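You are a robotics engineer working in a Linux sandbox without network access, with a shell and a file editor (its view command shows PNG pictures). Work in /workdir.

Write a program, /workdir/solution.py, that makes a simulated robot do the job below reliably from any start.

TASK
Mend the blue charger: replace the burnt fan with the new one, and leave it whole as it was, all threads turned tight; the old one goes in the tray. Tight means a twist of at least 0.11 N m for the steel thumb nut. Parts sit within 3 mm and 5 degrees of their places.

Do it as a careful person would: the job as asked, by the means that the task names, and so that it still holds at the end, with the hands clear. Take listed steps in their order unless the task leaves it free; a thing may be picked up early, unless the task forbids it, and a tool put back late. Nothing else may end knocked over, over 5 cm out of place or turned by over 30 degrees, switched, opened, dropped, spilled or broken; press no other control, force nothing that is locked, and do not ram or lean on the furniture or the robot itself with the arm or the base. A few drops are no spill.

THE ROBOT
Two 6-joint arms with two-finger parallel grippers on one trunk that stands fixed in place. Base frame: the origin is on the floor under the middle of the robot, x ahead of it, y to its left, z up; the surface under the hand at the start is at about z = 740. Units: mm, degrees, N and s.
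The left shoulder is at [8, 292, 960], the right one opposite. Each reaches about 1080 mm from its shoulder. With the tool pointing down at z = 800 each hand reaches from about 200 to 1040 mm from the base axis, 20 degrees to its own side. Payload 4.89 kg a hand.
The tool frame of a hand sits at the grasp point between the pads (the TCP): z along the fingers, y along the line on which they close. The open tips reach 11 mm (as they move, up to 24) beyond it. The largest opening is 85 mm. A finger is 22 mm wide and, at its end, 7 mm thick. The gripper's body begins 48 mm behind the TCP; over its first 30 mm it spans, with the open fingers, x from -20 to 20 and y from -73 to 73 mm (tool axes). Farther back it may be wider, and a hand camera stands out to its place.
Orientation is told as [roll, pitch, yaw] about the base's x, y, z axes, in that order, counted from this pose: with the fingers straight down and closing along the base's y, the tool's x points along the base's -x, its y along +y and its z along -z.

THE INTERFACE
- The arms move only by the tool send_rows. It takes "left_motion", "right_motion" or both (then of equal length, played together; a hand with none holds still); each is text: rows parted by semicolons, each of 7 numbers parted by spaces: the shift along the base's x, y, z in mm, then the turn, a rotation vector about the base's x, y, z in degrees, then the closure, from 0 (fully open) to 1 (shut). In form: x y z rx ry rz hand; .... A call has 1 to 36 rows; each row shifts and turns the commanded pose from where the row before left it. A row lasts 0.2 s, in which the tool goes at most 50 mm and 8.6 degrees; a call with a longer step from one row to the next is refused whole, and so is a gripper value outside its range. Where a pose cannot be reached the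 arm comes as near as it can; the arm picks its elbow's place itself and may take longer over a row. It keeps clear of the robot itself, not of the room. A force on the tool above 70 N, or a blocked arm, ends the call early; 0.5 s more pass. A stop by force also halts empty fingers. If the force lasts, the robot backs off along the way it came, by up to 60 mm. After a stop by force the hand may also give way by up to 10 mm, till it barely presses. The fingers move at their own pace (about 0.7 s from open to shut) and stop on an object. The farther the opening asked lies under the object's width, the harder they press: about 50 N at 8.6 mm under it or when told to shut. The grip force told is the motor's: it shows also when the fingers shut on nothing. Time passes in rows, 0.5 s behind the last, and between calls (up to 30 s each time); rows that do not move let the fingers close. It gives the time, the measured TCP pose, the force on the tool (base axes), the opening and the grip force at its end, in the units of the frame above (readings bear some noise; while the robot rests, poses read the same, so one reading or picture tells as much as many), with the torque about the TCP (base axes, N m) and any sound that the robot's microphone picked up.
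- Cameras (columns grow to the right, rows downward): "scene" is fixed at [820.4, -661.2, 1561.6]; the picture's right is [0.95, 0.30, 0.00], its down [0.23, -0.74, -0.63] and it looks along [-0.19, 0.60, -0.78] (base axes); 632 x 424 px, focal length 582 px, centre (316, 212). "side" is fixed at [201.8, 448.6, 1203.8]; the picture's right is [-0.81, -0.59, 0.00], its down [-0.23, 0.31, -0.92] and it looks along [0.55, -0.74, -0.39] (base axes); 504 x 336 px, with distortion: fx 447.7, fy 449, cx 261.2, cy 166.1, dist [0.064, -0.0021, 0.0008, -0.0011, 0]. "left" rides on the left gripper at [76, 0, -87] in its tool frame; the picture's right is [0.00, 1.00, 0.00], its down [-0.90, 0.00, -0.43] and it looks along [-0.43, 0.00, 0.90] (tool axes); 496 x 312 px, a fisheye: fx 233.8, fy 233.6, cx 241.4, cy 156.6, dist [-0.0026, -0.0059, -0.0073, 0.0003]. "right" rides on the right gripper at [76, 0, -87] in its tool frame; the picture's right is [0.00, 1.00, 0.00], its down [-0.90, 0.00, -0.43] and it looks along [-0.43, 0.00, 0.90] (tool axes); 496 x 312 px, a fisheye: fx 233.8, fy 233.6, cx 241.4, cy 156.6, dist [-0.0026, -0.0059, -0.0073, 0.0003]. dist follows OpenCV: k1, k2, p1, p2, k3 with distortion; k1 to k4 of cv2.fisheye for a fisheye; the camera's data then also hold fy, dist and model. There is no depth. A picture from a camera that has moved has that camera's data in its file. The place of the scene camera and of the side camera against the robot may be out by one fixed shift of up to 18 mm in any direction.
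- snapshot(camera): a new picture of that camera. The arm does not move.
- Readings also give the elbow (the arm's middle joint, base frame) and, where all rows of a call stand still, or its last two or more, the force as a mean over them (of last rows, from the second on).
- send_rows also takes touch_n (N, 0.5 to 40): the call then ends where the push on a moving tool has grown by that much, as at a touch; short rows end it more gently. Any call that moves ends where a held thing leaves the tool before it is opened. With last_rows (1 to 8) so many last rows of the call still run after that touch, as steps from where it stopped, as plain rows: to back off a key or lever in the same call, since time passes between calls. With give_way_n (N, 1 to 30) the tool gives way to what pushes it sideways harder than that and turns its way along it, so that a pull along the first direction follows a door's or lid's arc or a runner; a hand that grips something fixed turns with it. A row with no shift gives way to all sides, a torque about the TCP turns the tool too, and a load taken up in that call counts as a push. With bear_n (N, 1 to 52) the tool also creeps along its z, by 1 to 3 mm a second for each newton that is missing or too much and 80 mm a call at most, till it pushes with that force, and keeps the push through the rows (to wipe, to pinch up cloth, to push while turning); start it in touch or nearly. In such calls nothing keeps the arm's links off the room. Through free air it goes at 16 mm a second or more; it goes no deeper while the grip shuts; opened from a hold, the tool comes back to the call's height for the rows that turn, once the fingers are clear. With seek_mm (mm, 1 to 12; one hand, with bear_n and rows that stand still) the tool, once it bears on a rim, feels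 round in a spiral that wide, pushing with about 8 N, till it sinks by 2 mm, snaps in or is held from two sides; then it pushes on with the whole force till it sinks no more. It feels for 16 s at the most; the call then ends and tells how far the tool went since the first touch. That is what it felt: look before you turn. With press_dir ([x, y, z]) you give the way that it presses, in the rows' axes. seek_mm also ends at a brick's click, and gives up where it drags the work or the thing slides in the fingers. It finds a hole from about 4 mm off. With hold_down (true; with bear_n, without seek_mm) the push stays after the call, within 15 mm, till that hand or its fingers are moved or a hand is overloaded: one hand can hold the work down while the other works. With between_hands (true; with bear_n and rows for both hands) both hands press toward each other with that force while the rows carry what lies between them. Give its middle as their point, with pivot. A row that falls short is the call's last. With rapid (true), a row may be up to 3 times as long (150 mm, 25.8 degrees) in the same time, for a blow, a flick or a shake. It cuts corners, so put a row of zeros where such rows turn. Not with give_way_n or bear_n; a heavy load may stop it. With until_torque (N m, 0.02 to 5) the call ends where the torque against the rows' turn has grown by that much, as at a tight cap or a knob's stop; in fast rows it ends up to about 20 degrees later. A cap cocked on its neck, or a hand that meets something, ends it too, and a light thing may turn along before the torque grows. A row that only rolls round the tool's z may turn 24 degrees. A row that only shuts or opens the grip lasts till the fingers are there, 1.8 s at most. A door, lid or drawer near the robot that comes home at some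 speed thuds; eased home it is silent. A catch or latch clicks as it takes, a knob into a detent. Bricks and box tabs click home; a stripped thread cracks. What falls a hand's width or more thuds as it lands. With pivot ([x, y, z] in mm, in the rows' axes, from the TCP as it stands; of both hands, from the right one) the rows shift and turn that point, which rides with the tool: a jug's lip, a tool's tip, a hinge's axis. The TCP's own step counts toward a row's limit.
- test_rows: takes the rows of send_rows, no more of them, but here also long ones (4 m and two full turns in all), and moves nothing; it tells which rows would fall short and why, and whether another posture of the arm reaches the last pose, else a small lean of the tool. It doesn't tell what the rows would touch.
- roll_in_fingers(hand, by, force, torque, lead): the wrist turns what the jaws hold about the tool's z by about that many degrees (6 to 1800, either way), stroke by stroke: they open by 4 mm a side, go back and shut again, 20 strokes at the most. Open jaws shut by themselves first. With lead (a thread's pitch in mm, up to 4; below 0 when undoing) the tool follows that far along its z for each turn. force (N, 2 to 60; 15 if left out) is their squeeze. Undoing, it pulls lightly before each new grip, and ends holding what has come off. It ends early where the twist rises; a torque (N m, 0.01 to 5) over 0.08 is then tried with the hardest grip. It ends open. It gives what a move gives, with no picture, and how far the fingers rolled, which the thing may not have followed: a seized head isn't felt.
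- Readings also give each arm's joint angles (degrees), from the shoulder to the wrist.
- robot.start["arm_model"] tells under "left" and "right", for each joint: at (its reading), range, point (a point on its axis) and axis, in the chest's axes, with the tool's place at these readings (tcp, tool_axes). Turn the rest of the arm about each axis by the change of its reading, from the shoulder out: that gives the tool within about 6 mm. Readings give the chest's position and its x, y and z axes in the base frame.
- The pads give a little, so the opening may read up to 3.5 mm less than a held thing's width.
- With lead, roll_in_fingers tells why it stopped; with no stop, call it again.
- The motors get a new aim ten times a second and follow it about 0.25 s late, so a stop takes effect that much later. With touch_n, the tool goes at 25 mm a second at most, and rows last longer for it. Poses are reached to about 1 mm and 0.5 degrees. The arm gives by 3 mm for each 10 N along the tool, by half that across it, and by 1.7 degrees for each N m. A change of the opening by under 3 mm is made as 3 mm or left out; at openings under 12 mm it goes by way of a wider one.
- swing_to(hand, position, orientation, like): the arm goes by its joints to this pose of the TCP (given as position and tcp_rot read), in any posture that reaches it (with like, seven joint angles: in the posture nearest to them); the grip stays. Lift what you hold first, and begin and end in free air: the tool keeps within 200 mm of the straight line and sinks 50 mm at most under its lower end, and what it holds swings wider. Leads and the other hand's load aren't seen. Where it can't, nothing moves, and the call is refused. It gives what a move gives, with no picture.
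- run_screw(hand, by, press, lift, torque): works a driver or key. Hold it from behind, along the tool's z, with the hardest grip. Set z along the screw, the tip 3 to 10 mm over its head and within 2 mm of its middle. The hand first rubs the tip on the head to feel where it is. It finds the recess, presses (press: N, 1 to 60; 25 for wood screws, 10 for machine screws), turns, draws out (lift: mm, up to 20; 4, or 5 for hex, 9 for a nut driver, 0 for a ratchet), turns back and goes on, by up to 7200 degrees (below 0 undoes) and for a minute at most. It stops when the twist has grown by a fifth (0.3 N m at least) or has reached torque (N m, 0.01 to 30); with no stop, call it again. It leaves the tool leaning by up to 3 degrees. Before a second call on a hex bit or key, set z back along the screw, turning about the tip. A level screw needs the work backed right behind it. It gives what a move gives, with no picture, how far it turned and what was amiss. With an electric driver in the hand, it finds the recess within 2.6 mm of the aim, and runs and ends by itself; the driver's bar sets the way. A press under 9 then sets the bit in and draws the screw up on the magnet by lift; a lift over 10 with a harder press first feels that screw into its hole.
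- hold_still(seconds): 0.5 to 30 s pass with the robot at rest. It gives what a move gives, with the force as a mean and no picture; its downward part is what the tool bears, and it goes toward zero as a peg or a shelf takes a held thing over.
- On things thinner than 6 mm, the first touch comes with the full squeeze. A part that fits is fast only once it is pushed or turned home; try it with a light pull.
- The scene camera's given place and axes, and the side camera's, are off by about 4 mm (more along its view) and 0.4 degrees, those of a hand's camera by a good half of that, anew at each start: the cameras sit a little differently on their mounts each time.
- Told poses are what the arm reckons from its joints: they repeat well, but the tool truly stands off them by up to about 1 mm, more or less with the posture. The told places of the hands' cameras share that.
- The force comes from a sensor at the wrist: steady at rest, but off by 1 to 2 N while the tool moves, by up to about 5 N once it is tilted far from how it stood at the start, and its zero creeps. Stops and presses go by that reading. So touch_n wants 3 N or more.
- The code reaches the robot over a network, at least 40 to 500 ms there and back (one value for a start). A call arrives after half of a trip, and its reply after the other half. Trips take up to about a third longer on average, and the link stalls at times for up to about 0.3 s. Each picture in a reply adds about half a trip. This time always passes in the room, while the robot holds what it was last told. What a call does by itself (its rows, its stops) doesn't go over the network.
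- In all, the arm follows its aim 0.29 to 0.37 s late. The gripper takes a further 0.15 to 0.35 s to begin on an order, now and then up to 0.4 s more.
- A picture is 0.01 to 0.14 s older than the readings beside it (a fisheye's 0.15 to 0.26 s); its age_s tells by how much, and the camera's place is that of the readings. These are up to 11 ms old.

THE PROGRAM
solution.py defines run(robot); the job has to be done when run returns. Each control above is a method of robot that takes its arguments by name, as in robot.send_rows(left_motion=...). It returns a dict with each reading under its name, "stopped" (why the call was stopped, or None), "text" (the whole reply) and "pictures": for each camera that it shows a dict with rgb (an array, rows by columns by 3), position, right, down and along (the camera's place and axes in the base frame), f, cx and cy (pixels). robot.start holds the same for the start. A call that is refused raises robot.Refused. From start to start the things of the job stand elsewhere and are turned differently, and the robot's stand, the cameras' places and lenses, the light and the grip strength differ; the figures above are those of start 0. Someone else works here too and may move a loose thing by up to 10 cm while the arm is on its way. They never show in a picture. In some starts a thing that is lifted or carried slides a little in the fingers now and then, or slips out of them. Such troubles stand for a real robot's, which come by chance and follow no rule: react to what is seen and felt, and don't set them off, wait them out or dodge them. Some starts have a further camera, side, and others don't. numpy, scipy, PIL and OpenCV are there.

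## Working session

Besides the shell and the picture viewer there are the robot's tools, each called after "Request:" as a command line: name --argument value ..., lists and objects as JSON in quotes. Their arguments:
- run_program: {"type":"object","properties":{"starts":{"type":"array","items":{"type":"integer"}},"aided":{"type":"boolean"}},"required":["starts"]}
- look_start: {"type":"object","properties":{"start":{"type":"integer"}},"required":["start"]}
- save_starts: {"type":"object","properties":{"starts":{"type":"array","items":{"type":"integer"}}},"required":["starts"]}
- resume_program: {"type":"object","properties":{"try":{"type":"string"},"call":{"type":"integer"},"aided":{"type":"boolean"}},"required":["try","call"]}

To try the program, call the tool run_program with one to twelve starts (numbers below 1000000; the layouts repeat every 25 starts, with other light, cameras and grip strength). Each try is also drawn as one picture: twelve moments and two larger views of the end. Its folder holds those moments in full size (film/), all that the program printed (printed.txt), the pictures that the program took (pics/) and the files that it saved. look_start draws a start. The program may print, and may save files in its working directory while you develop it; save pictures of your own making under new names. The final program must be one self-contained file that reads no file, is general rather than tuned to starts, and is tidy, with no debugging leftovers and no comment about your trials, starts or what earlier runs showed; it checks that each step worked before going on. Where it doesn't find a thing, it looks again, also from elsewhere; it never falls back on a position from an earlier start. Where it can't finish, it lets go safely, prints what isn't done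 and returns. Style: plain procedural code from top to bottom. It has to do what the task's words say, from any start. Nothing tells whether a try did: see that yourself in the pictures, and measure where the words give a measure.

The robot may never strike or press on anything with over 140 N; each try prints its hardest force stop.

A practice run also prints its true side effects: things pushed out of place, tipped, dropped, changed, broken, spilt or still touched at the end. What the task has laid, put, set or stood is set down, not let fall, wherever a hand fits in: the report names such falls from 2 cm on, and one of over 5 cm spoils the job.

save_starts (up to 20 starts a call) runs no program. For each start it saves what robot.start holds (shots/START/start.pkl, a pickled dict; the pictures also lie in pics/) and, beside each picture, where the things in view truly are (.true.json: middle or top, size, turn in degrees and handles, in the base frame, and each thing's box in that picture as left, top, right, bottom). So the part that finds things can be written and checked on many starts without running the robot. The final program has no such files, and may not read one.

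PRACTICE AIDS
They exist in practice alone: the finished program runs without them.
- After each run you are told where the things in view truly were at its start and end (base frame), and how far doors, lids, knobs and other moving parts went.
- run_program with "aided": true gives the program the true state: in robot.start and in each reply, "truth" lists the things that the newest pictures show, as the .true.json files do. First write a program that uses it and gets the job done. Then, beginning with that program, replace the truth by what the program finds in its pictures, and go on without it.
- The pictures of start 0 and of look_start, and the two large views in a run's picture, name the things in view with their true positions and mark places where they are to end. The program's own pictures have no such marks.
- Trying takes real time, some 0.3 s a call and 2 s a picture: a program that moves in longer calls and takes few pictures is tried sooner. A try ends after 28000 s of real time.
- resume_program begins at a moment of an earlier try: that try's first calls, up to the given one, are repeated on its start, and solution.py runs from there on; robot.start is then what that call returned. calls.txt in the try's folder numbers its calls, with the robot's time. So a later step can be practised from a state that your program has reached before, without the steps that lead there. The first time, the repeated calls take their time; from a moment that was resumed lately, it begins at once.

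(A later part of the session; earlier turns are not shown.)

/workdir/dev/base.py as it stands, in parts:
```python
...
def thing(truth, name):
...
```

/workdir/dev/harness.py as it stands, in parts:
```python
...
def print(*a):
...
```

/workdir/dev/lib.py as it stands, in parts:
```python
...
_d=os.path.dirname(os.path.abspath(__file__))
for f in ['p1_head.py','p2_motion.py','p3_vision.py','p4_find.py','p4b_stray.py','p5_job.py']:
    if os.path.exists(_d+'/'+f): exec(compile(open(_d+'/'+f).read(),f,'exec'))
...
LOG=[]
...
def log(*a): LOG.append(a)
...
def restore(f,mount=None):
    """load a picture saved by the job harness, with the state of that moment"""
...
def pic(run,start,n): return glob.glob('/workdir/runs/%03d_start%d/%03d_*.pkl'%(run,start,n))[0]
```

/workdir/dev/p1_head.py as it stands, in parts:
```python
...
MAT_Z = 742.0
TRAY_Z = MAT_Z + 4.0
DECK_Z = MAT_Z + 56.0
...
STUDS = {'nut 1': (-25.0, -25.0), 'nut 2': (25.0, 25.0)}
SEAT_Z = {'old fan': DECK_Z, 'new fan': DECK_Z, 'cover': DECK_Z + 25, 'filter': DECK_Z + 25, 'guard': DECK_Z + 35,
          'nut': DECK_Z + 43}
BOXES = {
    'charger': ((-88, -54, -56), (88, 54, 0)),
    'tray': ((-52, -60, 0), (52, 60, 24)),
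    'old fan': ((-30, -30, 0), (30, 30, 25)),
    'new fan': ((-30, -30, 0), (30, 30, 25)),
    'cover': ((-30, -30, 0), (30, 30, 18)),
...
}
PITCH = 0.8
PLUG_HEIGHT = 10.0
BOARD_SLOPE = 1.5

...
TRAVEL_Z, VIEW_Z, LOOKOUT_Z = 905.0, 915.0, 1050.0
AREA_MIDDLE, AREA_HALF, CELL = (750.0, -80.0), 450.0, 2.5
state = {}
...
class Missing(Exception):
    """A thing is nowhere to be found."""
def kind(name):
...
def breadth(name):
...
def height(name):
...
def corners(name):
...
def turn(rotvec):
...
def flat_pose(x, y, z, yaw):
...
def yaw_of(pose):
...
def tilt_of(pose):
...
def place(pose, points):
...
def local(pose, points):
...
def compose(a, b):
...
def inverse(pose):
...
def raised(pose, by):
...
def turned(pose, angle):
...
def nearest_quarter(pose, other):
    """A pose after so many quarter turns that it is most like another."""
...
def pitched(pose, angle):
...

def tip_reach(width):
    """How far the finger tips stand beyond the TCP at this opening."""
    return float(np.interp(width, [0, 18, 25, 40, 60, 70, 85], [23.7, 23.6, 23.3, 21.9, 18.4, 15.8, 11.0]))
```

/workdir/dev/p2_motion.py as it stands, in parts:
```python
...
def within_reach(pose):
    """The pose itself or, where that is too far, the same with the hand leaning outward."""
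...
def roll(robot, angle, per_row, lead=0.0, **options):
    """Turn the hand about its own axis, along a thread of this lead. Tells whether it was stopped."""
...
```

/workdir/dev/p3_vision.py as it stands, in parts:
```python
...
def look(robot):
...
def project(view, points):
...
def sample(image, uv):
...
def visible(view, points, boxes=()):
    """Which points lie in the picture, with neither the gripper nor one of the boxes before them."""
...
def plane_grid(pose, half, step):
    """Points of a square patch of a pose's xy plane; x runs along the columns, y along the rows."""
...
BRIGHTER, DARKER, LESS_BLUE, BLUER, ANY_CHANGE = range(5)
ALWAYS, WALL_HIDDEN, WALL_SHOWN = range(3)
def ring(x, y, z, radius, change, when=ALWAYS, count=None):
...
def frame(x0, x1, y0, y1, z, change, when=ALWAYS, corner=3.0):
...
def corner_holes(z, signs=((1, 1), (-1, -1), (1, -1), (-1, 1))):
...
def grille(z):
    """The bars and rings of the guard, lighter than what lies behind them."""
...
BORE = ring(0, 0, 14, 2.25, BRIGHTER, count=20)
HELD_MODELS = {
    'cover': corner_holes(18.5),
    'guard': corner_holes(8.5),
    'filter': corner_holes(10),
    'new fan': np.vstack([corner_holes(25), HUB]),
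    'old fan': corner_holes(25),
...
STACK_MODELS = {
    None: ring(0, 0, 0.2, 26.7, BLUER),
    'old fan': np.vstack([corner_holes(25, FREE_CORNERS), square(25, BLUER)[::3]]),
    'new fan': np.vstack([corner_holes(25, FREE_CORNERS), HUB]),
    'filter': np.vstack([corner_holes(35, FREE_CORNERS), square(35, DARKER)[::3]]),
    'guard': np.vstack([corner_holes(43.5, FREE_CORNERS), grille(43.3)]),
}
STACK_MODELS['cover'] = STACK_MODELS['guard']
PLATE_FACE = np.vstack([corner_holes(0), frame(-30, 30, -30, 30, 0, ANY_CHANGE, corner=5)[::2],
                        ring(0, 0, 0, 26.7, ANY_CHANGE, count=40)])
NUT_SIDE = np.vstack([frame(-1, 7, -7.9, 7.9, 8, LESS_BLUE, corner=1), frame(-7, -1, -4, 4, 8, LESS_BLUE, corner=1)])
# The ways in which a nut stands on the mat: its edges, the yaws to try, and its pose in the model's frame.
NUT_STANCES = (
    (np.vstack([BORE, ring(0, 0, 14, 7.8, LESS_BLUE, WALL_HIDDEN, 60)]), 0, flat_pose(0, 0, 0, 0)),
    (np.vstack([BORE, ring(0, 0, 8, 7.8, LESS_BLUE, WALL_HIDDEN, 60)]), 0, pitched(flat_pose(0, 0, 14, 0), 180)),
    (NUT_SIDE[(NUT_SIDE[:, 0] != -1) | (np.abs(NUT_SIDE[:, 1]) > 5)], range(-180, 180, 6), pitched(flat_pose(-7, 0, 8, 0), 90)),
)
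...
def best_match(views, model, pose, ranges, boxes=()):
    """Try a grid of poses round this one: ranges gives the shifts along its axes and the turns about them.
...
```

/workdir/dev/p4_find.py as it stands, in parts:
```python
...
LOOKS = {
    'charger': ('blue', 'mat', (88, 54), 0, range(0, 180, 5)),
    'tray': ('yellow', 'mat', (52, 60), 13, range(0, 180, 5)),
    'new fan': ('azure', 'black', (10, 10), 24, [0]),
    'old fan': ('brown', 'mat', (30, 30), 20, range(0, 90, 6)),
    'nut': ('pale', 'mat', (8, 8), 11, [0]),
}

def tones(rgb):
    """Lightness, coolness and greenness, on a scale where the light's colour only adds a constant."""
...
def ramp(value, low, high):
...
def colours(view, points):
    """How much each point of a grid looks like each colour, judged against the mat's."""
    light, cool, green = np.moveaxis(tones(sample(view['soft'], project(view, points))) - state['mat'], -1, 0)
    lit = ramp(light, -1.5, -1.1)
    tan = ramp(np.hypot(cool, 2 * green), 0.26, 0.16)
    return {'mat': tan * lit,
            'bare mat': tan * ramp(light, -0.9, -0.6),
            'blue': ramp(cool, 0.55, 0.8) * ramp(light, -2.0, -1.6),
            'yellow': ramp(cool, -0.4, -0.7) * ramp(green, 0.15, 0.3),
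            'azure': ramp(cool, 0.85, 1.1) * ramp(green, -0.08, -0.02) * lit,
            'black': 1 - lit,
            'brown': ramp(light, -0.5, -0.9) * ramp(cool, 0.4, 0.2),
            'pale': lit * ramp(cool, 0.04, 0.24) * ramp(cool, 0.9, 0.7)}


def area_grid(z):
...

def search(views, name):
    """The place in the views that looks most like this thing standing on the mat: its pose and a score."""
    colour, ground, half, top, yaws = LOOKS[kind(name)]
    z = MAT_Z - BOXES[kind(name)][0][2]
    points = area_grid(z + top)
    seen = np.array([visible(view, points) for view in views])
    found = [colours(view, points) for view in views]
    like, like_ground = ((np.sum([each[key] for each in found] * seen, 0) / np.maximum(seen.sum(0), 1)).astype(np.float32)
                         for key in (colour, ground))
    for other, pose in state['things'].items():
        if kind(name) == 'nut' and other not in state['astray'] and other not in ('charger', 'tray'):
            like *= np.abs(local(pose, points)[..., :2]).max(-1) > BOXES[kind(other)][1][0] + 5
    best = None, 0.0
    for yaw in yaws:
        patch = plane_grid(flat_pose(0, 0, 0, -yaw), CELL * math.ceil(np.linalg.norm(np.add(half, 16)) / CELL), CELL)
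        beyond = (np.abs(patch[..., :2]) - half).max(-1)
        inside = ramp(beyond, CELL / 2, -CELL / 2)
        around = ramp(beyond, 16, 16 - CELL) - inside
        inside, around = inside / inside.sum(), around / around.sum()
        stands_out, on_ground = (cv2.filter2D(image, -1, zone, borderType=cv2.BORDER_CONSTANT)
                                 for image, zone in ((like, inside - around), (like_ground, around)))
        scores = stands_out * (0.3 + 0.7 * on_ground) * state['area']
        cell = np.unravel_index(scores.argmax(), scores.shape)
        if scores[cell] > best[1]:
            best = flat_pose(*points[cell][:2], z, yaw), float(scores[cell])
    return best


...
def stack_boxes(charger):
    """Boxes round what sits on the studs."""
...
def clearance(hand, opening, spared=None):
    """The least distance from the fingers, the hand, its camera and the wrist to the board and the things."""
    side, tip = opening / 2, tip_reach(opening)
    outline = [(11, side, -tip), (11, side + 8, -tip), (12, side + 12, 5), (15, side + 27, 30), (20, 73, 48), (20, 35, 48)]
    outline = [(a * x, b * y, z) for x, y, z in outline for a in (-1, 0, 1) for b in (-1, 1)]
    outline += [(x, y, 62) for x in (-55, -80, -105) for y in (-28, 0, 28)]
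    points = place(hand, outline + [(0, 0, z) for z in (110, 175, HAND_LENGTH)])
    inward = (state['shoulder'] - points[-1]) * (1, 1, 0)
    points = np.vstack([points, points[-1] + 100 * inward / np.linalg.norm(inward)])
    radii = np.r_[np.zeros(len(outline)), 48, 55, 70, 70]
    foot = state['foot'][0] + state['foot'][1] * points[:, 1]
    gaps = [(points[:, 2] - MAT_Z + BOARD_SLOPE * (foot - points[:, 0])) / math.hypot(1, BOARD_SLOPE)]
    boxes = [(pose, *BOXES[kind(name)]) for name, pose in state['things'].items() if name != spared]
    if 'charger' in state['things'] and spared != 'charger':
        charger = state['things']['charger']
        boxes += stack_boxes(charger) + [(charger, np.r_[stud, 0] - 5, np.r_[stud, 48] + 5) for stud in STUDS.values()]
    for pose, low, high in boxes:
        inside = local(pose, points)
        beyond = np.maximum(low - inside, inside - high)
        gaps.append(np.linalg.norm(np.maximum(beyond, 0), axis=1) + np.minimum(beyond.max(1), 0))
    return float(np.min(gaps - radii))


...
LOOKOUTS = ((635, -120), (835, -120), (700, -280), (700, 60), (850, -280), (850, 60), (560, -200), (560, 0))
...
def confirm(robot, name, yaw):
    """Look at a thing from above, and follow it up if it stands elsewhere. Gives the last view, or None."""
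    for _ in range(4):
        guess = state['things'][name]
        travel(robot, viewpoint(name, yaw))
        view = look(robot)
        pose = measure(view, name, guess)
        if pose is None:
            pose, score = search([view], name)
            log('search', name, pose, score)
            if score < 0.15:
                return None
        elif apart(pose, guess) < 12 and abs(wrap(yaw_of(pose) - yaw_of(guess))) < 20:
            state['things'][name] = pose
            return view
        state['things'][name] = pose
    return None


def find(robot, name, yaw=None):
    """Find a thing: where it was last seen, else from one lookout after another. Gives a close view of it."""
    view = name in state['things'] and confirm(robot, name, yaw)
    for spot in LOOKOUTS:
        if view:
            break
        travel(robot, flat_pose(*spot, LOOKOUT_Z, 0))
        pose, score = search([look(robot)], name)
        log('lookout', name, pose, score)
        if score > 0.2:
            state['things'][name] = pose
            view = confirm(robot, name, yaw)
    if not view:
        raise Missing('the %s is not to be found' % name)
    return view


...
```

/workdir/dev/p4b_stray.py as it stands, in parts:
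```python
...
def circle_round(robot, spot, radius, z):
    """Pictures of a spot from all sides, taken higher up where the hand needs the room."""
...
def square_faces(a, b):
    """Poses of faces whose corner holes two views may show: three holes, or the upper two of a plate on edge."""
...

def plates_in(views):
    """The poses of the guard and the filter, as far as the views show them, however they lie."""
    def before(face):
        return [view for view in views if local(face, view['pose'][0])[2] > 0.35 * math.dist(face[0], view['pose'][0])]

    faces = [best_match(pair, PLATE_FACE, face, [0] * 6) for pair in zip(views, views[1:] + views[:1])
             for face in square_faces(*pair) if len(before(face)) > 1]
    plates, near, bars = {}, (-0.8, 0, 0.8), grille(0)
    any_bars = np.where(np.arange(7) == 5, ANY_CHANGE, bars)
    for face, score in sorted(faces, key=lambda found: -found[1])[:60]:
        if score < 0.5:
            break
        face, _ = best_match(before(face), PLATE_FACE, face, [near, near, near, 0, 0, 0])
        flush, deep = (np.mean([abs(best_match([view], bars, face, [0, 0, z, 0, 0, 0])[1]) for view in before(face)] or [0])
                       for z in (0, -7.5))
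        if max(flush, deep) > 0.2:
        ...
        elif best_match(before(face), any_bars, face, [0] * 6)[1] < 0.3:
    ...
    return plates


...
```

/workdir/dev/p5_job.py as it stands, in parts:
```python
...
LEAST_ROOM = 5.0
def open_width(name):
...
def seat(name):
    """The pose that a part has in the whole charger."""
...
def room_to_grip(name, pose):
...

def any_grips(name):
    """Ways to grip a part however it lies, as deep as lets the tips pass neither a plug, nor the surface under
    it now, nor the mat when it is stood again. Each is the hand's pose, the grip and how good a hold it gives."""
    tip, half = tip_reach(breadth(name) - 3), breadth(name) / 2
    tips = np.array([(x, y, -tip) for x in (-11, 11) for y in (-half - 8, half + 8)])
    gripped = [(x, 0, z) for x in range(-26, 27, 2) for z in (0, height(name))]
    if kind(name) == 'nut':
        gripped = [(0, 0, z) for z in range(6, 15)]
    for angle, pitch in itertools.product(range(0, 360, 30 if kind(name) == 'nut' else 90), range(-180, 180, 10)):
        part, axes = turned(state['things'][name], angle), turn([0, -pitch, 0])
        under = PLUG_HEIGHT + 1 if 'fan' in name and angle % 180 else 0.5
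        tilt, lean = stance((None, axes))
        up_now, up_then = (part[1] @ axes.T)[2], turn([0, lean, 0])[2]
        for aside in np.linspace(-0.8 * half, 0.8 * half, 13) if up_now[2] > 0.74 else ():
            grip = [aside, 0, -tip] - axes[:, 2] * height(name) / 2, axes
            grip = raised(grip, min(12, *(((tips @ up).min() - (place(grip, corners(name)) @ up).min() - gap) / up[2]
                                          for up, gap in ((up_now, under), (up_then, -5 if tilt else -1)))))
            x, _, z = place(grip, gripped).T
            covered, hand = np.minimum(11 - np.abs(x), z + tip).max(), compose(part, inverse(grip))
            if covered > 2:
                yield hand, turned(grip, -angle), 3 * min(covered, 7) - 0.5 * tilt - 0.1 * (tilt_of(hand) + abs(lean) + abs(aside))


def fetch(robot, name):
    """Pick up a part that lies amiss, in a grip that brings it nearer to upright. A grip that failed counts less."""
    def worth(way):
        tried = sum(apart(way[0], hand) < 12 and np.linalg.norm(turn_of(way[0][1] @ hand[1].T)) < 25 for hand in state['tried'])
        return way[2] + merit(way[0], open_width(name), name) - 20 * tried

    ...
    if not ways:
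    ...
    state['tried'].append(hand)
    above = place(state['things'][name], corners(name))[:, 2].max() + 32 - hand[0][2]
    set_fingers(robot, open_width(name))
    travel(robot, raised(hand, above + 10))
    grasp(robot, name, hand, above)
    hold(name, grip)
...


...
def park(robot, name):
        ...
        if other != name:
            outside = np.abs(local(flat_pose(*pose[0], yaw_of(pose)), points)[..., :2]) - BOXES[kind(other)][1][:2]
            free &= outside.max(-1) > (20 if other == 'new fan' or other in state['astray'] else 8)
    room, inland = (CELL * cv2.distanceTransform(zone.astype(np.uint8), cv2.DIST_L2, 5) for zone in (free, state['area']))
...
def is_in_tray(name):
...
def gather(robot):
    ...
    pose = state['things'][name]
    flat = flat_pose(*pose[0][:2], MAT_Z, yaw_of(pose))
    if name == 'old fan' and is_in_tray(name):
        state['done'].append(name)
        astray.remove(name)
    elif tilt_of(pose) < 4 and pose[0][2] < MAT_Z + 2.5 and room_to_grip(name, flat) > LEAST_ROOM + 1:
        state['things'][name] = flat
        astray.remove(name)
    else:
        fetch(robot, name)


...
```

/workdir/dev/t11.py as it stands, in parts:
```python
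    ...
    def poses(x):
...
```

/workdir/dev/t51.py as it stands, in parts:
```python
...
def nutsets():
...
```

```bash
cd /workdir/dev; mkdir -p bak; cp p*.py bak/; python3 - <<'EOF'
import re
def sub(f, a, b, n=1):
    s = open(f).read()
    assert s.count(a) >= 1, (f, a)
    if n == 1: assert s.count(a) == 1, (f, a, s.count(a))
    open(f, 'w').write(s.replace(a, b))

# ---- p1
sub('p1_head.py', "PITCH = 0.8\nPLUG_HEIGHT = 10.0\n", """TRAY_WALLS = (((-52, -60, 0), (-48, 60, 24)), ((48, -60, 0), (52, 60, 24)),
              ((-52, -60, 0), (52, -56, 24)), ((-52, 56, 0), (52, 60, 24)))
SOCKET = (37.0, 0.0, 0.0)
PITCH = 0.8
""")
sub('p1_head.py', '''def tip_reach(width):''', '''def outside(name, pose, points):
    """How far points lie outside the footprint of a thing."""
    return (np.abs(local(flat_pose(*pose[0], yaw_of(pose)), points)[..., :2]) - BOXES[kind(name)][1][:2]).max(-1)


def tip_reach(width):''')

# ---- p3
sub('p3_vision.py', """NUT_SIDE = np.vstack([frame(-1, 7, -7.9, 7.9, 8, LESS_BLUE, corner=1), frame(-7, -1, -4, 4, 8, LESS_BLUE, corner=1)])
# The ways in which a nut stands on the mat: its edges, the yaws to try, and its pose in the model's frame.
NUT_STANCES = (
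    (np.vstack([BORE, ring(0, 0, 14, 7.8, LESS_BLUE, WALL_HIDDEN, 60)]), 0, flat_pose(0, 0, 0, 0)),
    (np.vstack([BORE, ring(0, 0, 8, 7.8, LESS_BLUE, WALL_HIDDEN, 60)]), 0, pitched(flat_pose(0, 0, 14, 0), 180)),
""", """NUT_SIDE = np.vstack([frame(-1, 7, -7.9, 7.9, 8, ANY_CHANGE, corner=1), frame(-7, -1, -4, 4, 8, ANY_CHANGE, corner=1)])
# A nut upright, on its head and on its side: its edges, the yaws to try, and its pose in the model's frame.
NUT_STANCES = (
    (np.vstack([BORE, ring(0, 0, 14, 7.8, ANY_CHANGE, WALL_HIDDEN, 60)]), 0, flat_pose(0, 0, 0, 0)),
    (np.vstack([BORE, ring(0, 0, 8, 7.8, ANY_CHANGE, WALL_HIDDEN, 60)]), 0, pitched(flat_pose(0, 0, 14, 0), 180)),
""")
sub('p3_vision.py', """STACK_MODELS['cover'] = STACK_MODELS['guard']
PLATE_FACE =""", """STACK_MODELS['cover'] = STACK_MODELS['guard']
SQUARE_FACE =""")
sub('p3_vision.py', """SQUARE_FACE = np.vstack([corner_holes(0), frame(-30, 30, -30, 30, 0, ANY_CHANGE, corner=5)[::2],
                        ring(""", """SQUARE_FACE = np.vstack([corner_holes(0), frame(-30, 30, -30, 30, 0, ANY_CHANGE, corner=5)[::2],
                         ring(""")

# ---- p4
sub('p4_find.py', """    'nut': ('pale', 'mat', (8, 8), 11, [0]),\n""", "")
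sub('p4_find.py', """ramp(cool, 0.4, 0.2),
            'pale': lit * ramp(cool, 0.04, 0.24) * ramp(cool, 0.9, 0.7)}""", """ramp(cool, 0.4, 0.2)}""")
sub('p4_find.py', '''def search(views, name):
    """The place in the views that looks most like this thing standing on the mat: its pose and a score."""
    colour, ground, half, top, yaws = LOOKS[kind(name)]
    z = MAT_Z - BOXES[kind(name)][0][2]
    points = area_grid(z + top)
    seen = np.array([visible(view, points) for view in views])
    found = [colours(view, points) for view in views]
    like, like_ground = ((np.sum([each[key] for each in found] * seen, 0) / np.maximum(seen.sum(0), 1)).astype(np.float32)
                         for key in (colour, ground))
    for other, pose in state['things'].items():
        if kind(name) == 'nut' and other not in state['astray'] and other not in ('charger', 'tray'):
            like *= np.abs(local(pose, points)[..., :2]).max(-1) > BOXES[kind(other)][1][0] + 5
''', '''def loose_parts():
    """The parts that are known to stand on the mat or in the tray, with their poses."""
    return {name: pose for name, pose in state['things'].items() if name not in ('charger', 'tray', *state['astray'])}


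def search(view, name):
    """The place in a view that looks most like this thing standing on the mat: its pose and a score."""
    colour, ground, half, top, yaws = LOOKS[name]
    z = MAT_Z - BOXES[name][0][2]
    points = area_grid(z + top)
    found, seen = colours(view, points), visible(view, points)
    like, like_ground = ((found[key] * seen).astype(np.float32) for key in (colour, ground))
    for other, pose in loose_parts().items():
        if name == 'old fan' != other:
            like *= outside(other, pose, points) > 5
''')
sub('p4_find.py', "search([view], name)", "search(view, name)", n=2)
sub('p4_find.py', "search([look(robot)], name)", "search(look(robot), name)")
sub('p4_find.py', """    boxes = [(pose, *BOXES[kind(name)]) for name, pose in state['things'].items() if name != spared]
""", """    boxes = [(pose, *box) for name, pose in state['things'].items() if name != spared
             for box in (TRAY_WALLS if name == 'tray' else [BOXES[kind(name)]])]
""")

# ---- p4b
s = open('p4b_stray.py').read()
s = s[:s.index('def plates_in(views):')] + '''def facing_views(views, face):
    return [view for view in views if local(face, view['pose'][0])[2] > 0.35 * math.dist(face[0], view['pose'][0])]


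def tone_at(views, face, quarter):
    """A face's colour against the mat's, at these points of one quarter of it and at their mirror images."""
    points = place(face, [[(a * x, b * y, 0) for x, y in quarter for a in (-1, 1) for b in (-1, 1)]])
    seen = np.vstack([tones(sample(view['soft'], project(view, points)))[visible(view, points)] for view in views])
    return np.median(seen, 0) - state['mat'] if len(seen) else np.zeros(3)


def squares_in(views):
    """The poses of the fans, the guard and the filter, as far as the views show them, however they lie."""
    faces = [best_match(pair, SQUARE_FACE, face, [0] * 6) for pair in zip(views, views[1:] + views[:1])
             for face in square_faces(*pair) if len(facing_views(views, face)) > 1]
    found, near, bars = {}, (-0.8, 0, 0.8), grille(0)
    any_bars = np.where(np.arange(7) == 5, ANY_CHANGE, bars)
    for face, score in sorted(faces, key=lambda match: -match[1])[:60]:
        if score < 0.5:
            break
        facing = facing_views(views, face)
        face, _ = best_match(facing, SQUARE_FACE, face, [near, near, near, 0, 0, 0])
        face, _ = best_match(facing, SQUARE_FACE, face, [0, 0, 0, (-2, 0, 2), (-2, 0, 2), 0])
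        light, cool, _ = tone_at(facing, face, ((27, 19), (19, 27), (20.5, 23.5), (23.5, 20.5)))
        flush, deep = (np.mean([abs(best_match([view], bars, face, [0, 0, z, 0, 0, 0])[1]) for view in facing])
                       for z in (0, -7.5))
        if light < -0.48 and score > 0.7:
            name = 'old fan' if cool < 0.08 else 'new fan'
            upright = name == 'old fan' or tone_at(facing, face, [(3, 3)])[1] > 0.9
        elif light > -0.48 and max(flush, deep) > 0.2:
            name, upright = 'guard', flush > deep
        elif light > -0.48 and best_match(facing, any_bars, face, [0] * 6)[1] < 0.3:
            name, upright = 'filter', True
        else:
            continue
        found.setdefault(name, compose(face, flat_pose(0, 0, HELD_MODELS[name][0, 2] * -1, 0)) if upright else pitched(face, 180))
    return found


def charger_boxes():
    charger = state['things']['charger']
    return [(charger, BOXES['charger'][0], np.subtract(BOXES['charger'][1], 1))] + stack_boxes(charger)


def on_ground(points):
    """The points under or over these at which a small thing would lie."""
    points, things = points.copy(), state['things']
    points[..., 2] = MAT_Z
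    tops = [('tray', things['tray'], TRAY_Z), ('charger', things['charger'], DECK_Z)]
    for name, pose, top in tops + [(name, things['charger'], SEAT_Z[name] + height(name)) for name in state['stack']]:
        points[outside(name, pose, points) < 0, 2] = top
    return points


def specks(views, points):
    """How much the views show, on each of these points, something of a nut's size that is unlike all round it."""
    points, rays = points + (0, 0, 8), ring(0, 0, 0, 1, ANY_CHANGE, count=8)[:, :2]
    total = count = 0
    for view in views:
        uv, image = project(view, points), (tones(view['soft']) * (0.6, 1, 2)).astype(np.float32)
        scale = view['focal'][0] / np.linalg.norm(points - view['pose'][0], axis=-1, keepdims=True)
        inner, outer = (np.array([sample(image, uv + radius * scale * ray) for ray in rays]) for radius in (4.5, 13))
        stands_out, clutter = (np.tanh(np.linalg.norm(steps, axis=-1) / 0.15).mean(0)
                               for steps in (inner - outer, (outer - np.roll(outer, 1, 0)) / 2))
        seen = visible(view, points, charger_boxes())
        total, count = total + (stands_out - clutter) * seen, count + seen
    return total / np.maximum(count, 3)


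def likely_nuts(views, last_seen, passed):
    """Up to three places where the views may show a stray nut: no known thing, and none of the places passed."""
    points = on_ground(area_grid(MAT_Z))
    off_mat = CELL * cv2.distanceTransform((~state['area']).astype(np.uint8), cv2.DIST_L2, 5)
    scores = specks(views, points) - off_mat / 1000 - np.linalg.norm(points - last_seen, axis=-1) / 4000
    scores[points[..., 0] > state['foot'][0] + state['foot'][1] * points[..., 1]] = 0
    for name, pose in [*loose_parts().items(), *((nut, seat(nut)) for nut in state['nuts'])]:
        scores[outside(name, pose, points) < 8] = 0
    for _ in range(3):
        for spot in passed:
            scores[np.linalg.norm((points - spot)[..., :2], axis=-1) < 15] = 0
        log('speck', points.reshape(-1, 3)[scores.argmax()], float(scores.max()))
        if scores.max() < 0.3:
            return
        passed.append(points.reshape(-1, 3)[scores.argmax()])
        yield passed[-1]


def nut_at(robot, spot):
    """The pose of a nut at this spot, upright or not, from a close look all round it. None if there is no nut."""
    views, guess, near = circle_round(robot, spot, 0, spot[2] + 88), flat_pose(*spot, 0), range(-6, 7)
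    log('close', float(np.max(specks(views, plane_grid(guess, 7.5, CELL)))))
    if np.max(specks(views, plane_grid(guess, 7.5, CELL))) < 0.37:
        return None
    stands = best_match(views, BORE, guess, [near, near, (-2, 0), 0, 0, 0], charger_boxes())[1] > 0.88
    found = [(*best_match(views, model, guess, [near, near, 0, 0, 0, yaws], charger_boxes()), stance)
             for model, yaws, stance in (NUT_STANCES[:2] if stands else NUT_STANCES[2:])]
    log('nut stances', *[each for match in found for each in match[:2]])
    pose, _, stance = max(found, key=lambda match: match[1])
    return compose(pose, stance)


def locate(robot):
    """Find a stray part, round where it was lost or else all over the mat. Of several, gives the highest."""
    lost, charger = sorted(state['astray']), state['things']['charger']
    last_seen, passed = state['things'][lost[0]][0], [place(charger, SOCKET)]
    spots = [(last_seen, 0), (last_seen, 60), (charger[0], 0)]
    for spot, wider in spots + [(spot, wider) for wider in (0, 60) for spot in LOOKOUTS]:
        if lost[0] in STUDS:
            views = circle_round(robot, spot, wider, VIEW_Z)
            pose = next(filter(None, (nut_at(robot, speck) for speck in likely_nuts(views, last_seen, passed))), None)
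            found = {lost[0]: pose} if pose else {}
        else:
            found = squares_in(circle_round(robot, spot, 90 + wider, TRAVEL_Z))
        found = {name: nearest_quarter(pose, state['things'][name]) for name, pose in found.items() if name in lost}
        log('located', *[each for name, pose in found.items() for each in (name, pose, tilt_of(pose))])
        if found:
            state['things'].update(found)
            return max(found, key=lambda name: place(found[name], corners(name))[:, 2].max())
    raise Missing('the %s is not to be found' % ' or the '.join(lost))
'''
open('p4b_stray.py', 'w').write(s)

# ---- p5
sub('p5_job.py', '''            outside = np.abs(local(flat_pose(*pose[0], yaw_of(pose)), points)[..., :2]) - BOXES[kind(other)][1][:2]
            free &= outside.max(-1) > (20''', '''            free &= outside(other, pose, points) > (20''')
s = open('p5_job.py').read()
a, b = s.index('def any_grips(name):'), s.index('def fetch(robot, name):')
s = s[:a] + '''def any_grips(name):
    """Ways to grip a part however it lies, no deeper than lets the tips pass neither a plug, nor the surface under
    it now, nor the mat when it is stood again. Each is the hand's pose, the grip and how good a hold it gives."""
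    tip, half = tip_reach(breadth(name) - 3), breadth(name) / 2
    tips = np.array([(x, y, -tip) for x in (-11, 11) for y in (-half - 8, half + 8)])
    plugs = np.reshape([(x, 0, z) for x in (-8, 0, 8) for z in (0, 12.5, 25) if 'fan' in name], (-1, 3))
    gripped = [(x, 0, z) for x in range(-26, 27, 2) for z in (0, height(name))]
    if kind(name) == 'nut':
        gripped = [(0, 0, z) for z in range(6, 15)]
    for angle, pitch in itertools.product(range(0, 360, 30 if kind(name) == 'nut' else 90), range(-180, 180, 10)):
        part, axes = turned(state['things'][name], angle), turn([0, -pitch, 0])
        tilt, lean = stance((None, axes))
        up_now, up_then = (part[1] @ axes.T)[2], turn([0, lean, 0])[2]
        for aside in np.linspace(-0.8 * half, 0.8 * half, 13) if up_now[2] > 0.74 else ():
            at_tips = [aside, 0, -tip] - axes[:, 2] * height(name) / 2, axes
            depth = min(12, *(-tip - 1 - z for x, _, z in place(at_tips, plugs) if abs(x) < 13),
                        *(((tips @ up).min() - (place(at_tips, corners(name)) @ up).min() - gap) / up[2]
                          for up, gap in ((up_now, 0.5), (up_then, -5 if tilt else -1))))
            for less in (0, 7, 14):
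                grip = raised(at_tips, depth - less)
                x, _, z = place(grip, gripped).T
                covered, hand = np.minimum(11 - np.abs(x), z + tip).max(), compose(part, inverse(grip))
                if covered > 2:
                    yield hand, turned(grip, -angle), (3 * min(covered, 7) - 0.5 * (tilt + less)
                                                       - 0.1 * (tilt_of(hand) + abs(lean) + abs(aside)))


''' + s[b:]
open('p5_job.py', 'w').write(s)
sub('p5_job.py', """.max() + 32 - hand[0][2]
""", """.max() + 32 - hand[0][2]
    while clearance(within_reach(raised(hand, above)), open_width(name), name) < 12:
        above += 5
""")
sub('p5_job.py', """    flat = flat_pose(*pose[0][:2], MAT_Z, yaw_of(pose))
    if name == 'old fan' and is_in_tray(name):
        state['done'].append(name)
        astray.remove(name)
    elif tilt_of(pose) < 4 and pose[0][2] < MAT_Z + 2.5 and room_to_grip(name, flat) > LEAST_ROOM + 1:
        state['things'][name] = flat
        astray.remove(name)
    else:
        fetch(robot, name)
""", """    in_tray = name == 'old fan' and is_in_tray(name)
    flat = flat_pose(*pose[0][:2], TRAY_Z if in_tray else MAT_Z, yaw_of(pose))
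    if tilt_of(pose) < 4 and pose[0][2] < flat[0][2] + 2.5 and (in_tray or room_to_grip(name, flat) > LEAST_ROOM + 1):
        state['things'][name] = flat
        astray.remove(name)
        if in_tray:
            state['done'].append(name)
    else:
        fetch(robot, name)
""")
EOF
./mk.sh; grep -n "PLATE_FACE\|PLUG_HEIGHT\|plates_in\|nut_in" p*.py
cat > t56.py <<'EOF'
from lib import *
from t51 import nutsets
import time
for r,s,tag,A,B,c,yaw,tilt in nutsets():
    if s==412 and A[0]>100: continue
    vs=[restore(pic(r,s,n)) for n in A]; mid=np.mean([v['tool'][0] for v in vs],0); t=time.time()
    LOG.clear(); passed=[place(state['things']['charger'],SOCKET)]
    out=list(likely_nuts(vs,np.r_[mid[:2],MAT_Z],passed))
    print(s,A[0],'%-6s t%3d'%(tag,tilt),' '.join('%s%.2f(%d,%d,%d)'%('*' if math.dist(l[1][:2],c[:2])<8 else '',l[2],*l[1]) for l in LOG),'%.1fs'%(time.time()-t),flush=True)
EOF
python3 t56.py
```

```text
411 13 guard  t 90 *0.48(850,-70,841) 0.34(875,-287,742) 0.32(890,-287,742) 3.0s
411 29 deck   t 90 *0.66(840,-122,798) 0.35(885,0,798) 0.32(855,-290,742) 2.9s
412 13 guard  t 90 *0.44(832,-137,841) 0.38(822,-85,798) 0.37(825,-57,798) 2.9s
412 29 deck   t180 *0.78(845,-197,798) 0.37(822,-57,798) 0.33(830,-292,742) 2.9s
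412 45 white  t 90 *0.59(717,-340,742) 0.33(767,-137,742) 0.29(777,-295,742) 2.9s
412 61 guard  t 90 *0.38(807,-135,841) 0.36(907,-287,742) 0.35(875,-287,742) 2.9s
412 77 deck   t 90 0.40(792,242,742) 0.34(795,257,742) *0.32(837,-60,798) 2.8s
412 93 tray   t 90 *0.45(712,165,746) 0.33(705,90,746) 0.30(637,47,742) 3.0s
413 13 guard  t  0 *0.49(677,-77,841) 0.35(710,-40,798) 0.34(742,197,742) 2.9s
413 29 deck   t  0 *0.67(677,-140,798) 0.37(655,-92,841) 0.36(727,-337,742) 3.0s
413 45 white  t180 *0.63(685,-475,742) 0.28(657,-170,742) 2.9s
413 61 guard  t180 0.38(742,200,742) 0.36(742,222,742) *0.35(665,-77,841) 2.9s
413 77 deck   t180 0.36(652,45,746) 0.36(645,-30,742) 0.35(630,-57,742) 2.9s
413 93 tray   t180 *0.77(702,105,746) 0.37(742,200,742) 0.35(742,220,742) 2.6s
414 13 guard  t 90 *0.41(677,-185,841) 0.34(755,-385,742) 0.34(732,-385,742) 3.1s
414 29 deck   t180 *0.75(687,-247,798) 0.33(677,-297,742) 0.31(755,-127,742) 3.2s
414 45 white  t180 *0.66(705,-487,742) 0.29(700,-350,742) 3.3s
414 61 guard  t180 *0.42(662,-177,841) 0.36(742,145,742) 0.31(720,-380,742) 3.3s
414 77 deck   t180 0.41(745,155,742) 0.39(742,172,742) 0.36(780,-377,742) 3.0s
414 93 tray   t180 *0.75(705,42,746) 0.38(742,155,742) 0.37(740,175,742) 3.5s
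414 109 white  t180 *0.67(655,-460,742) 0.29(525,-370,742) 3.0s
414 125 deck   t180 *0.69(632,-220,798) 0.34(545,-387,742) 0.33(657,-185,841) 3.1s
414 141 guard  t180 *0.40(662,-147,841) 0.32(742,147,742) 0.31(697,-160,841) 3.1s
404 14 mat    t  0 *0.78(772,-227,742) 0.37(780,-437,742) 0.37(832,-437,742) 3.0s
404 34 mat    t180 *0.80(930,-290,742) 0.34(767,-440,742) 0.34(750,-440,742) 2.9s
404 51 mat    t 90 *0.85(660,-172,742) 0.36(667,-435,742) 0.35(730,-435,742) 3.0s
404 68 mat    t  0 *0.85(650,-100,742) 0.35(842,-157,841) 0.34(790,-130,798) 2.8s
404 117 mat    t180 *0.52(787,-222,742) 0.37(837,-437,742) 0.37(717,-437,742) 3.0s
404 156 mat    t  0 *0.85(655,-110,742) 0.35(757,-187,742) 0.35(842,-157,841) 2.8s
409 54 mat    t  0 *0.84(692,-65,742) 0.35(862,-235,742) 0.35(882,-235,742) 2.8s
409 72 mat    t  0 *0.87(692,-65,742) 0.35(820,-237,742) 0.35(797,-237,742) 2.9s
319 43 mat    t 90 *0.80(592,-230,742) 0.34(700,-287,742) 0.33(535,-287,742) 3.1s
406 46 deck   t  0 0.36(725,-85,841) 0.32(730,-165,742) 0.32(877,-332,742) 2.9s
319 60 white  t 90 *0.62(607,-407,742) 0.34(687,-290,742) 0.34(600,-290,742) 2.8s
```

```bash
cd /workdir/dev; cat > t57.py <<'EOF'
from lib import *
from t51 import nutsets
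import time,sys
MODE=sys.argv[1]
def specks(views, points):
    points, rays = points + (0, 0, 8), ring(0, 0, 0, 1, ANY_CHANGE, count=8)[:, :2]
    total = count = 0
    for view in views:
        uv, image = project(view, points), (tones(view['soft']) * (0.6, 1, 2)).astype(np.float32)
        scale = view['focal'][0] / np.linalg.norm(points - view['pose'][0], axis=-1, keepdims=True)
        inner, outer = (np.array([sample(image, uv + radius * scale * ray) for ray in rays]) for radius in (4.5, 13))
        stands_out, clutter = (np.tanh(np.linalg.norm(steps, axis=-1) / 0.15)
                               for steps in (inner - outer, (outer - np.roll(outer, 1, 0)) / 2))
        like = np.minimum(stands_out[:4], stands_out[4:]).mean(0) - float(MODE) * clutter.mean(0)
        seen = visible(view, points, charger_boxes())
        total, count = total + like * seen, count + seen
    return total / np.maximum(count, 3)
for r,s,tag,A,B,c,yaw,tilt in nutsets():
    if s==412 and A[0]>100 or s in (404,409) and A[0] not in (117,54): continue
    vs=[restore(pic(r,s,n)) for n in A]; mid=np.mean([v['tool'][0] for v in vs],0); t=time.time()
    LOG.clear(); passed=[place(state['things']['charger'],SOCKET)]
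    out=list(likely_nuts(vs,np.r_[mid[:2],MAT_Z],passed))
    g=on_ground(plane_grid(flat_pose(*c,0),7.5,CELL))
    print(s,A[0],'%-6s t%3d true %.2f'%(tag,tilt,specks(vs,g).max()),local(state['things']['charger'],c).round(),' '.join('%s%.2f(%d,%d,%d)'%('*' if math.dist(l[1][:2],c[:2])<8 else '',l[2],*l[1]) for l in LOG),flush=True)
EOF
(python3 t57.py 1 > /tmp/a.txt &  python3 t57.py 0.6 > /tmp/b.txt; wait); cat /tmp/a.txt; echo; cat /tmp/b.txt
```

```text
411 13 guard  t 90 true 0.41 [ 6.  2. 51.] *0.48(850,-70,841) 0.34(875,-287,742) 0.32(890,-287,742)
411 29 deck   t 90 true 0.67 [56. 18.  8.] *0.66(840,-122,798) 0.35(885,0,798) 0.32(855,-290,742)
412 13 guard  t 90 true 0.37 [ 9. 11. 51.] *0.44(832,-137,841) 0.38(822,-85,798) 0.37(825,-57,798)
412 29 deck   t180 true 0.80 [65. 27.  7.] *0.78(845,-197,798) 0.37(822,-57,798) 0.33(830,-292,742)
412 45 white  t 90 true 0.60 [216. -95. -50.] *0.59(717,-340,742) 0.33(767,-137,742) 0.29(777,-295,742)
412 61 guard  t 90 true 0.35 [  8. -11.  51.] *0.38(807,-135,841) 0.36(907,-287,742) 0.35(875,-287,742)
412 77 deck   t 90 true 0.26 [-66.   8.   7.] 0.40(792,242,742) 0.34(795,257,742) *0.32(837,-60,798)
412 93 tray   t 90 true 0.46 [-288. -128.  -44.] *0.45(712,165,746) 0.33(705,90,746) 0.30(637,47,742)
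413 13 guard  t  0 true 0.44 [-1. -5. 50.] *0.49(677,-77,841) 0.35(710,-40,798) 0.34(742,197,742)
413 29 deck   t  0 true 0.70 [56. 25.  7.] *0.67(677,-140,798) 0.37(655,-92,841) 0.36(727,-337,742)
413 45 white  t180 true 0.72 [348. 194. -51.] *0.63(685,-475,742) 0.28(657,-170,742)
413 61 guard  t180 true 0.33 [  8. -12.  50.] 0.38(742,200,742) 0.36(742,222,742) *0.35(665,-77,841)
413 77 deck   t180 true 0.32 [-65. -14.   7.] 0.36(652,45,746) 0.36(645,-30,742) 0.35(630,-57,742)
413 93 tray   t180 true 0.79 [-171.  -70.  -45.] *0.77(702,105,746) 0.37(742,200,742) 0.35(742,220,742)
414 13 guard  t 90 true 0.29 [11.  1. 51.] *0.41(677,-185,841) 0.34(755,-385,742) 0.34(732,-385,742)
414 29 deck   t180 true 0.78 [65. 29.  7.] *0.75(687,-247,798) 0.33(677,-297,742) 0.31(755,-127,742)
414 45 white  t180 true 0.72 [290. 117. -51.] *0.66(705,-487,742) 0.29(700,-350,742)
414 61 guard  t180 true 0.39 [  4. -14.  50.] *0.42(662,-177,841) 0.36(742,145,742) 0.31(720,-380,742)
414 77 deck   t180 true 0.26 [-65.  -9.   7.] 0.41(745,155,742) 0.39(742,172,742) 0.36(780,-377,742)
414 93 tray   t180 true 0.78 [-216.  -41.  -45.] *0.75(705,42,746) 0.38(742,155,742) 0.37(740,175,742)
414 109 white  t180 true 0.69 [276.  61. -51.] *0.67(655,-460,742) 0.29(525,-370,742)
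414 125 deck   t180 true 0.71 [ 55. -32.   7.] *0.69(632,-220,798) 0.34(545,-387,742) 0.33(657,-185,841)
414 141 guard  t180 true 0.35 [-24. -25.  51.] *0.40(662,-147,841) 0.32(742,147,742) 0.31(697,-160,841)
404 117 mat    t180 true 0.51 [-36. -70. -49.] *0.52(787,-222,742) 0.37(837,-437,742) 0.37(717,-437,742)
409 54 mat    t  0 true 0.84 [ -58. -125.  -49.] *0.84(692,-65,742) 0.35(862,-235,742) 0.35(882,-235,742)
319 43 mat    t 90 true 0.81 [213. -26. -48.] *0.80(592,-230,742) 0.34(700,-287,742) 0.33(535,-287,742)
406 46 deck   t  0 true 0.27 [-5. 41.  7.] 0.36(725,-85,841) 0.32(730,-165,742) 0.32(877,-332,742)
319 60 white  t 90 true 0.72 [394.  10. -51.] *0.62(607,-407,742) 0.34(687,-290,742) 0.34(600,-290,742)

411 13 guard  t 90 true 0.56 [ 6.  2. 51.] *0.48(850,-70,841) 0.34(875,-287,742) 0.32(890,-287,742)
411 29 deck   t 90 true 0.80 [56. 18.  8.] *0.66(840,-122,798) 0.35(885,0,798) 0.32(855,-290,742)
412 13 guard  t 90 true 0.52 [ 9. 11. 51.] *0.44(832,-137,841) 0.38(822,-85,798) 0.37(825,-57,798)
412 29 deck   t180 true 0.88 [65. 27.  7.] *0.78(845,-197,798) 0.37(822,-57,798) 0.33(830,-292,742)
412 45 white  t 90 true 0.63 [216. -95. -50.] *0.59(717,-340,742) 0.33(767,-137,742) 0.29(777,-295,742)
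412 61 guard  t 90 true 0.55 [  8. -11.  51.] *0.38(807,-135,841) 0.36(907,-287,742) 0.35(875,-287,742)
412 77 deck   t 90 true 0.49 [-66.   8.   7.] 0.40(792,242,742) 0.34(795,257,742) *0.32(837,-60,798)
412 93 tray   t 90 true 0.68 [-288. -128.  -44.] *0.45(712,165,746) 0.33(705,90,746) 0.30(637,47,742)
413 13 guard  t  0 true 0.59 [-1. -5. 50.] *0.49(677,-77,841) 0.35(710,-40,798) 0.34(742,197,742)
413 29 deck   t  0 true 0.82 [56. 25.  7.] *0.67(677,-140,798) 0.37(655,-92,841) 0.36(727,-337,742)
413 45 white  t180 true 0.75 [348. 194. -51.] *0.63(685,-475,742) 0.28(657,-170,742)
413 61 guard  t180 true 0.55 [  8. -12.  50.] 0.38(742,200,742) 0.36(742,222,742) *0.35(665,-77,841)
413 77 deck   t180 true 0.55 [-65. -14.   7.] 0.36(652,45,746) 0.36(645,-30,742) 0.35(630,-57,742)
413 93 tray   t180 true 0.88 [-171.  -70.  -45.] *0.77(702,105,746) 0.37(742,200,742) 0.35(742,220,742)
414 13 guard  t 90 true 0.48 [11.  1. 51.] *0.41(677,-185,841) 0.34(755,-385,742) 0.34(732,-385,742)
414 29 deck   t180 true 0.87 [65. 29.  7.] *0.75(687,-247,798) 0.33(677,-297,742) 0.31(755,-127,742)
414 45 white  t180 true 0.74 [290. 117. -51.] *0.66(705,-487,742) 0.29(700,-350,742)
414 61 guard  t180 true 0.59 [  4. -14.  50.] *0.42(662,-177,841) 0.36(742,145,742) 0.31(720,-380,742)
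414 77 deck   t180 true 0.51 [-65.  -9.   7.] 0.41(745,155,742) 0.39(742,172,742) 0.36(780,-377,742)
414 93 tray   t180 true 0.87 [-216.  -41.  -45.] *0.75(705,42,746) 0.38(742,155,742) 0.37(740,175,742)
414 109 white  t180 true 0.72 [276.  61. -51.] *0.67(655,-460,742) 0.29(525,-370,742)
414 125 deck   t180 true 0.83 [ 55. -32.   7.] *0.69(632,-220,798) 0.34(545,-387,742) 0.33(657,-185,841)
414 141 guard  t180 true 0.55 [-24. -25.  51.] *0.40(662,-147,841) 0.32(742,147,742) 0.31(697,-160,841)
404 117 mat    t180 true 0.68 [-36. -70. -49.] *0.52(787,-222,742) 0.37(837,-437,742) 0.37(717,-437,742)
409 54 mat    t  0 true 0.89 [ -58. -125.  -49.] *0.84(692,-65,742) 0.35(862,-235,742) 0.35(882,-235,742)
319 43 mat    t 90 true 0.86 [213. -26. -48.] *0.80(592,-230,742) 0.34(700,-287,742) 0.33(535,-287,742)
406 46 deck   t  0 true 0.55 [-5. 41.  7.] 0.36(725,-85,841) 0.32(730,-165,742) 0.32(877,-332,742)
319 60 white  t 90 true 0.75 [394.  10. -51.] *0.62(607,-407,742) 0.34(687,-290,742) 0.34(600,-290,742)
```

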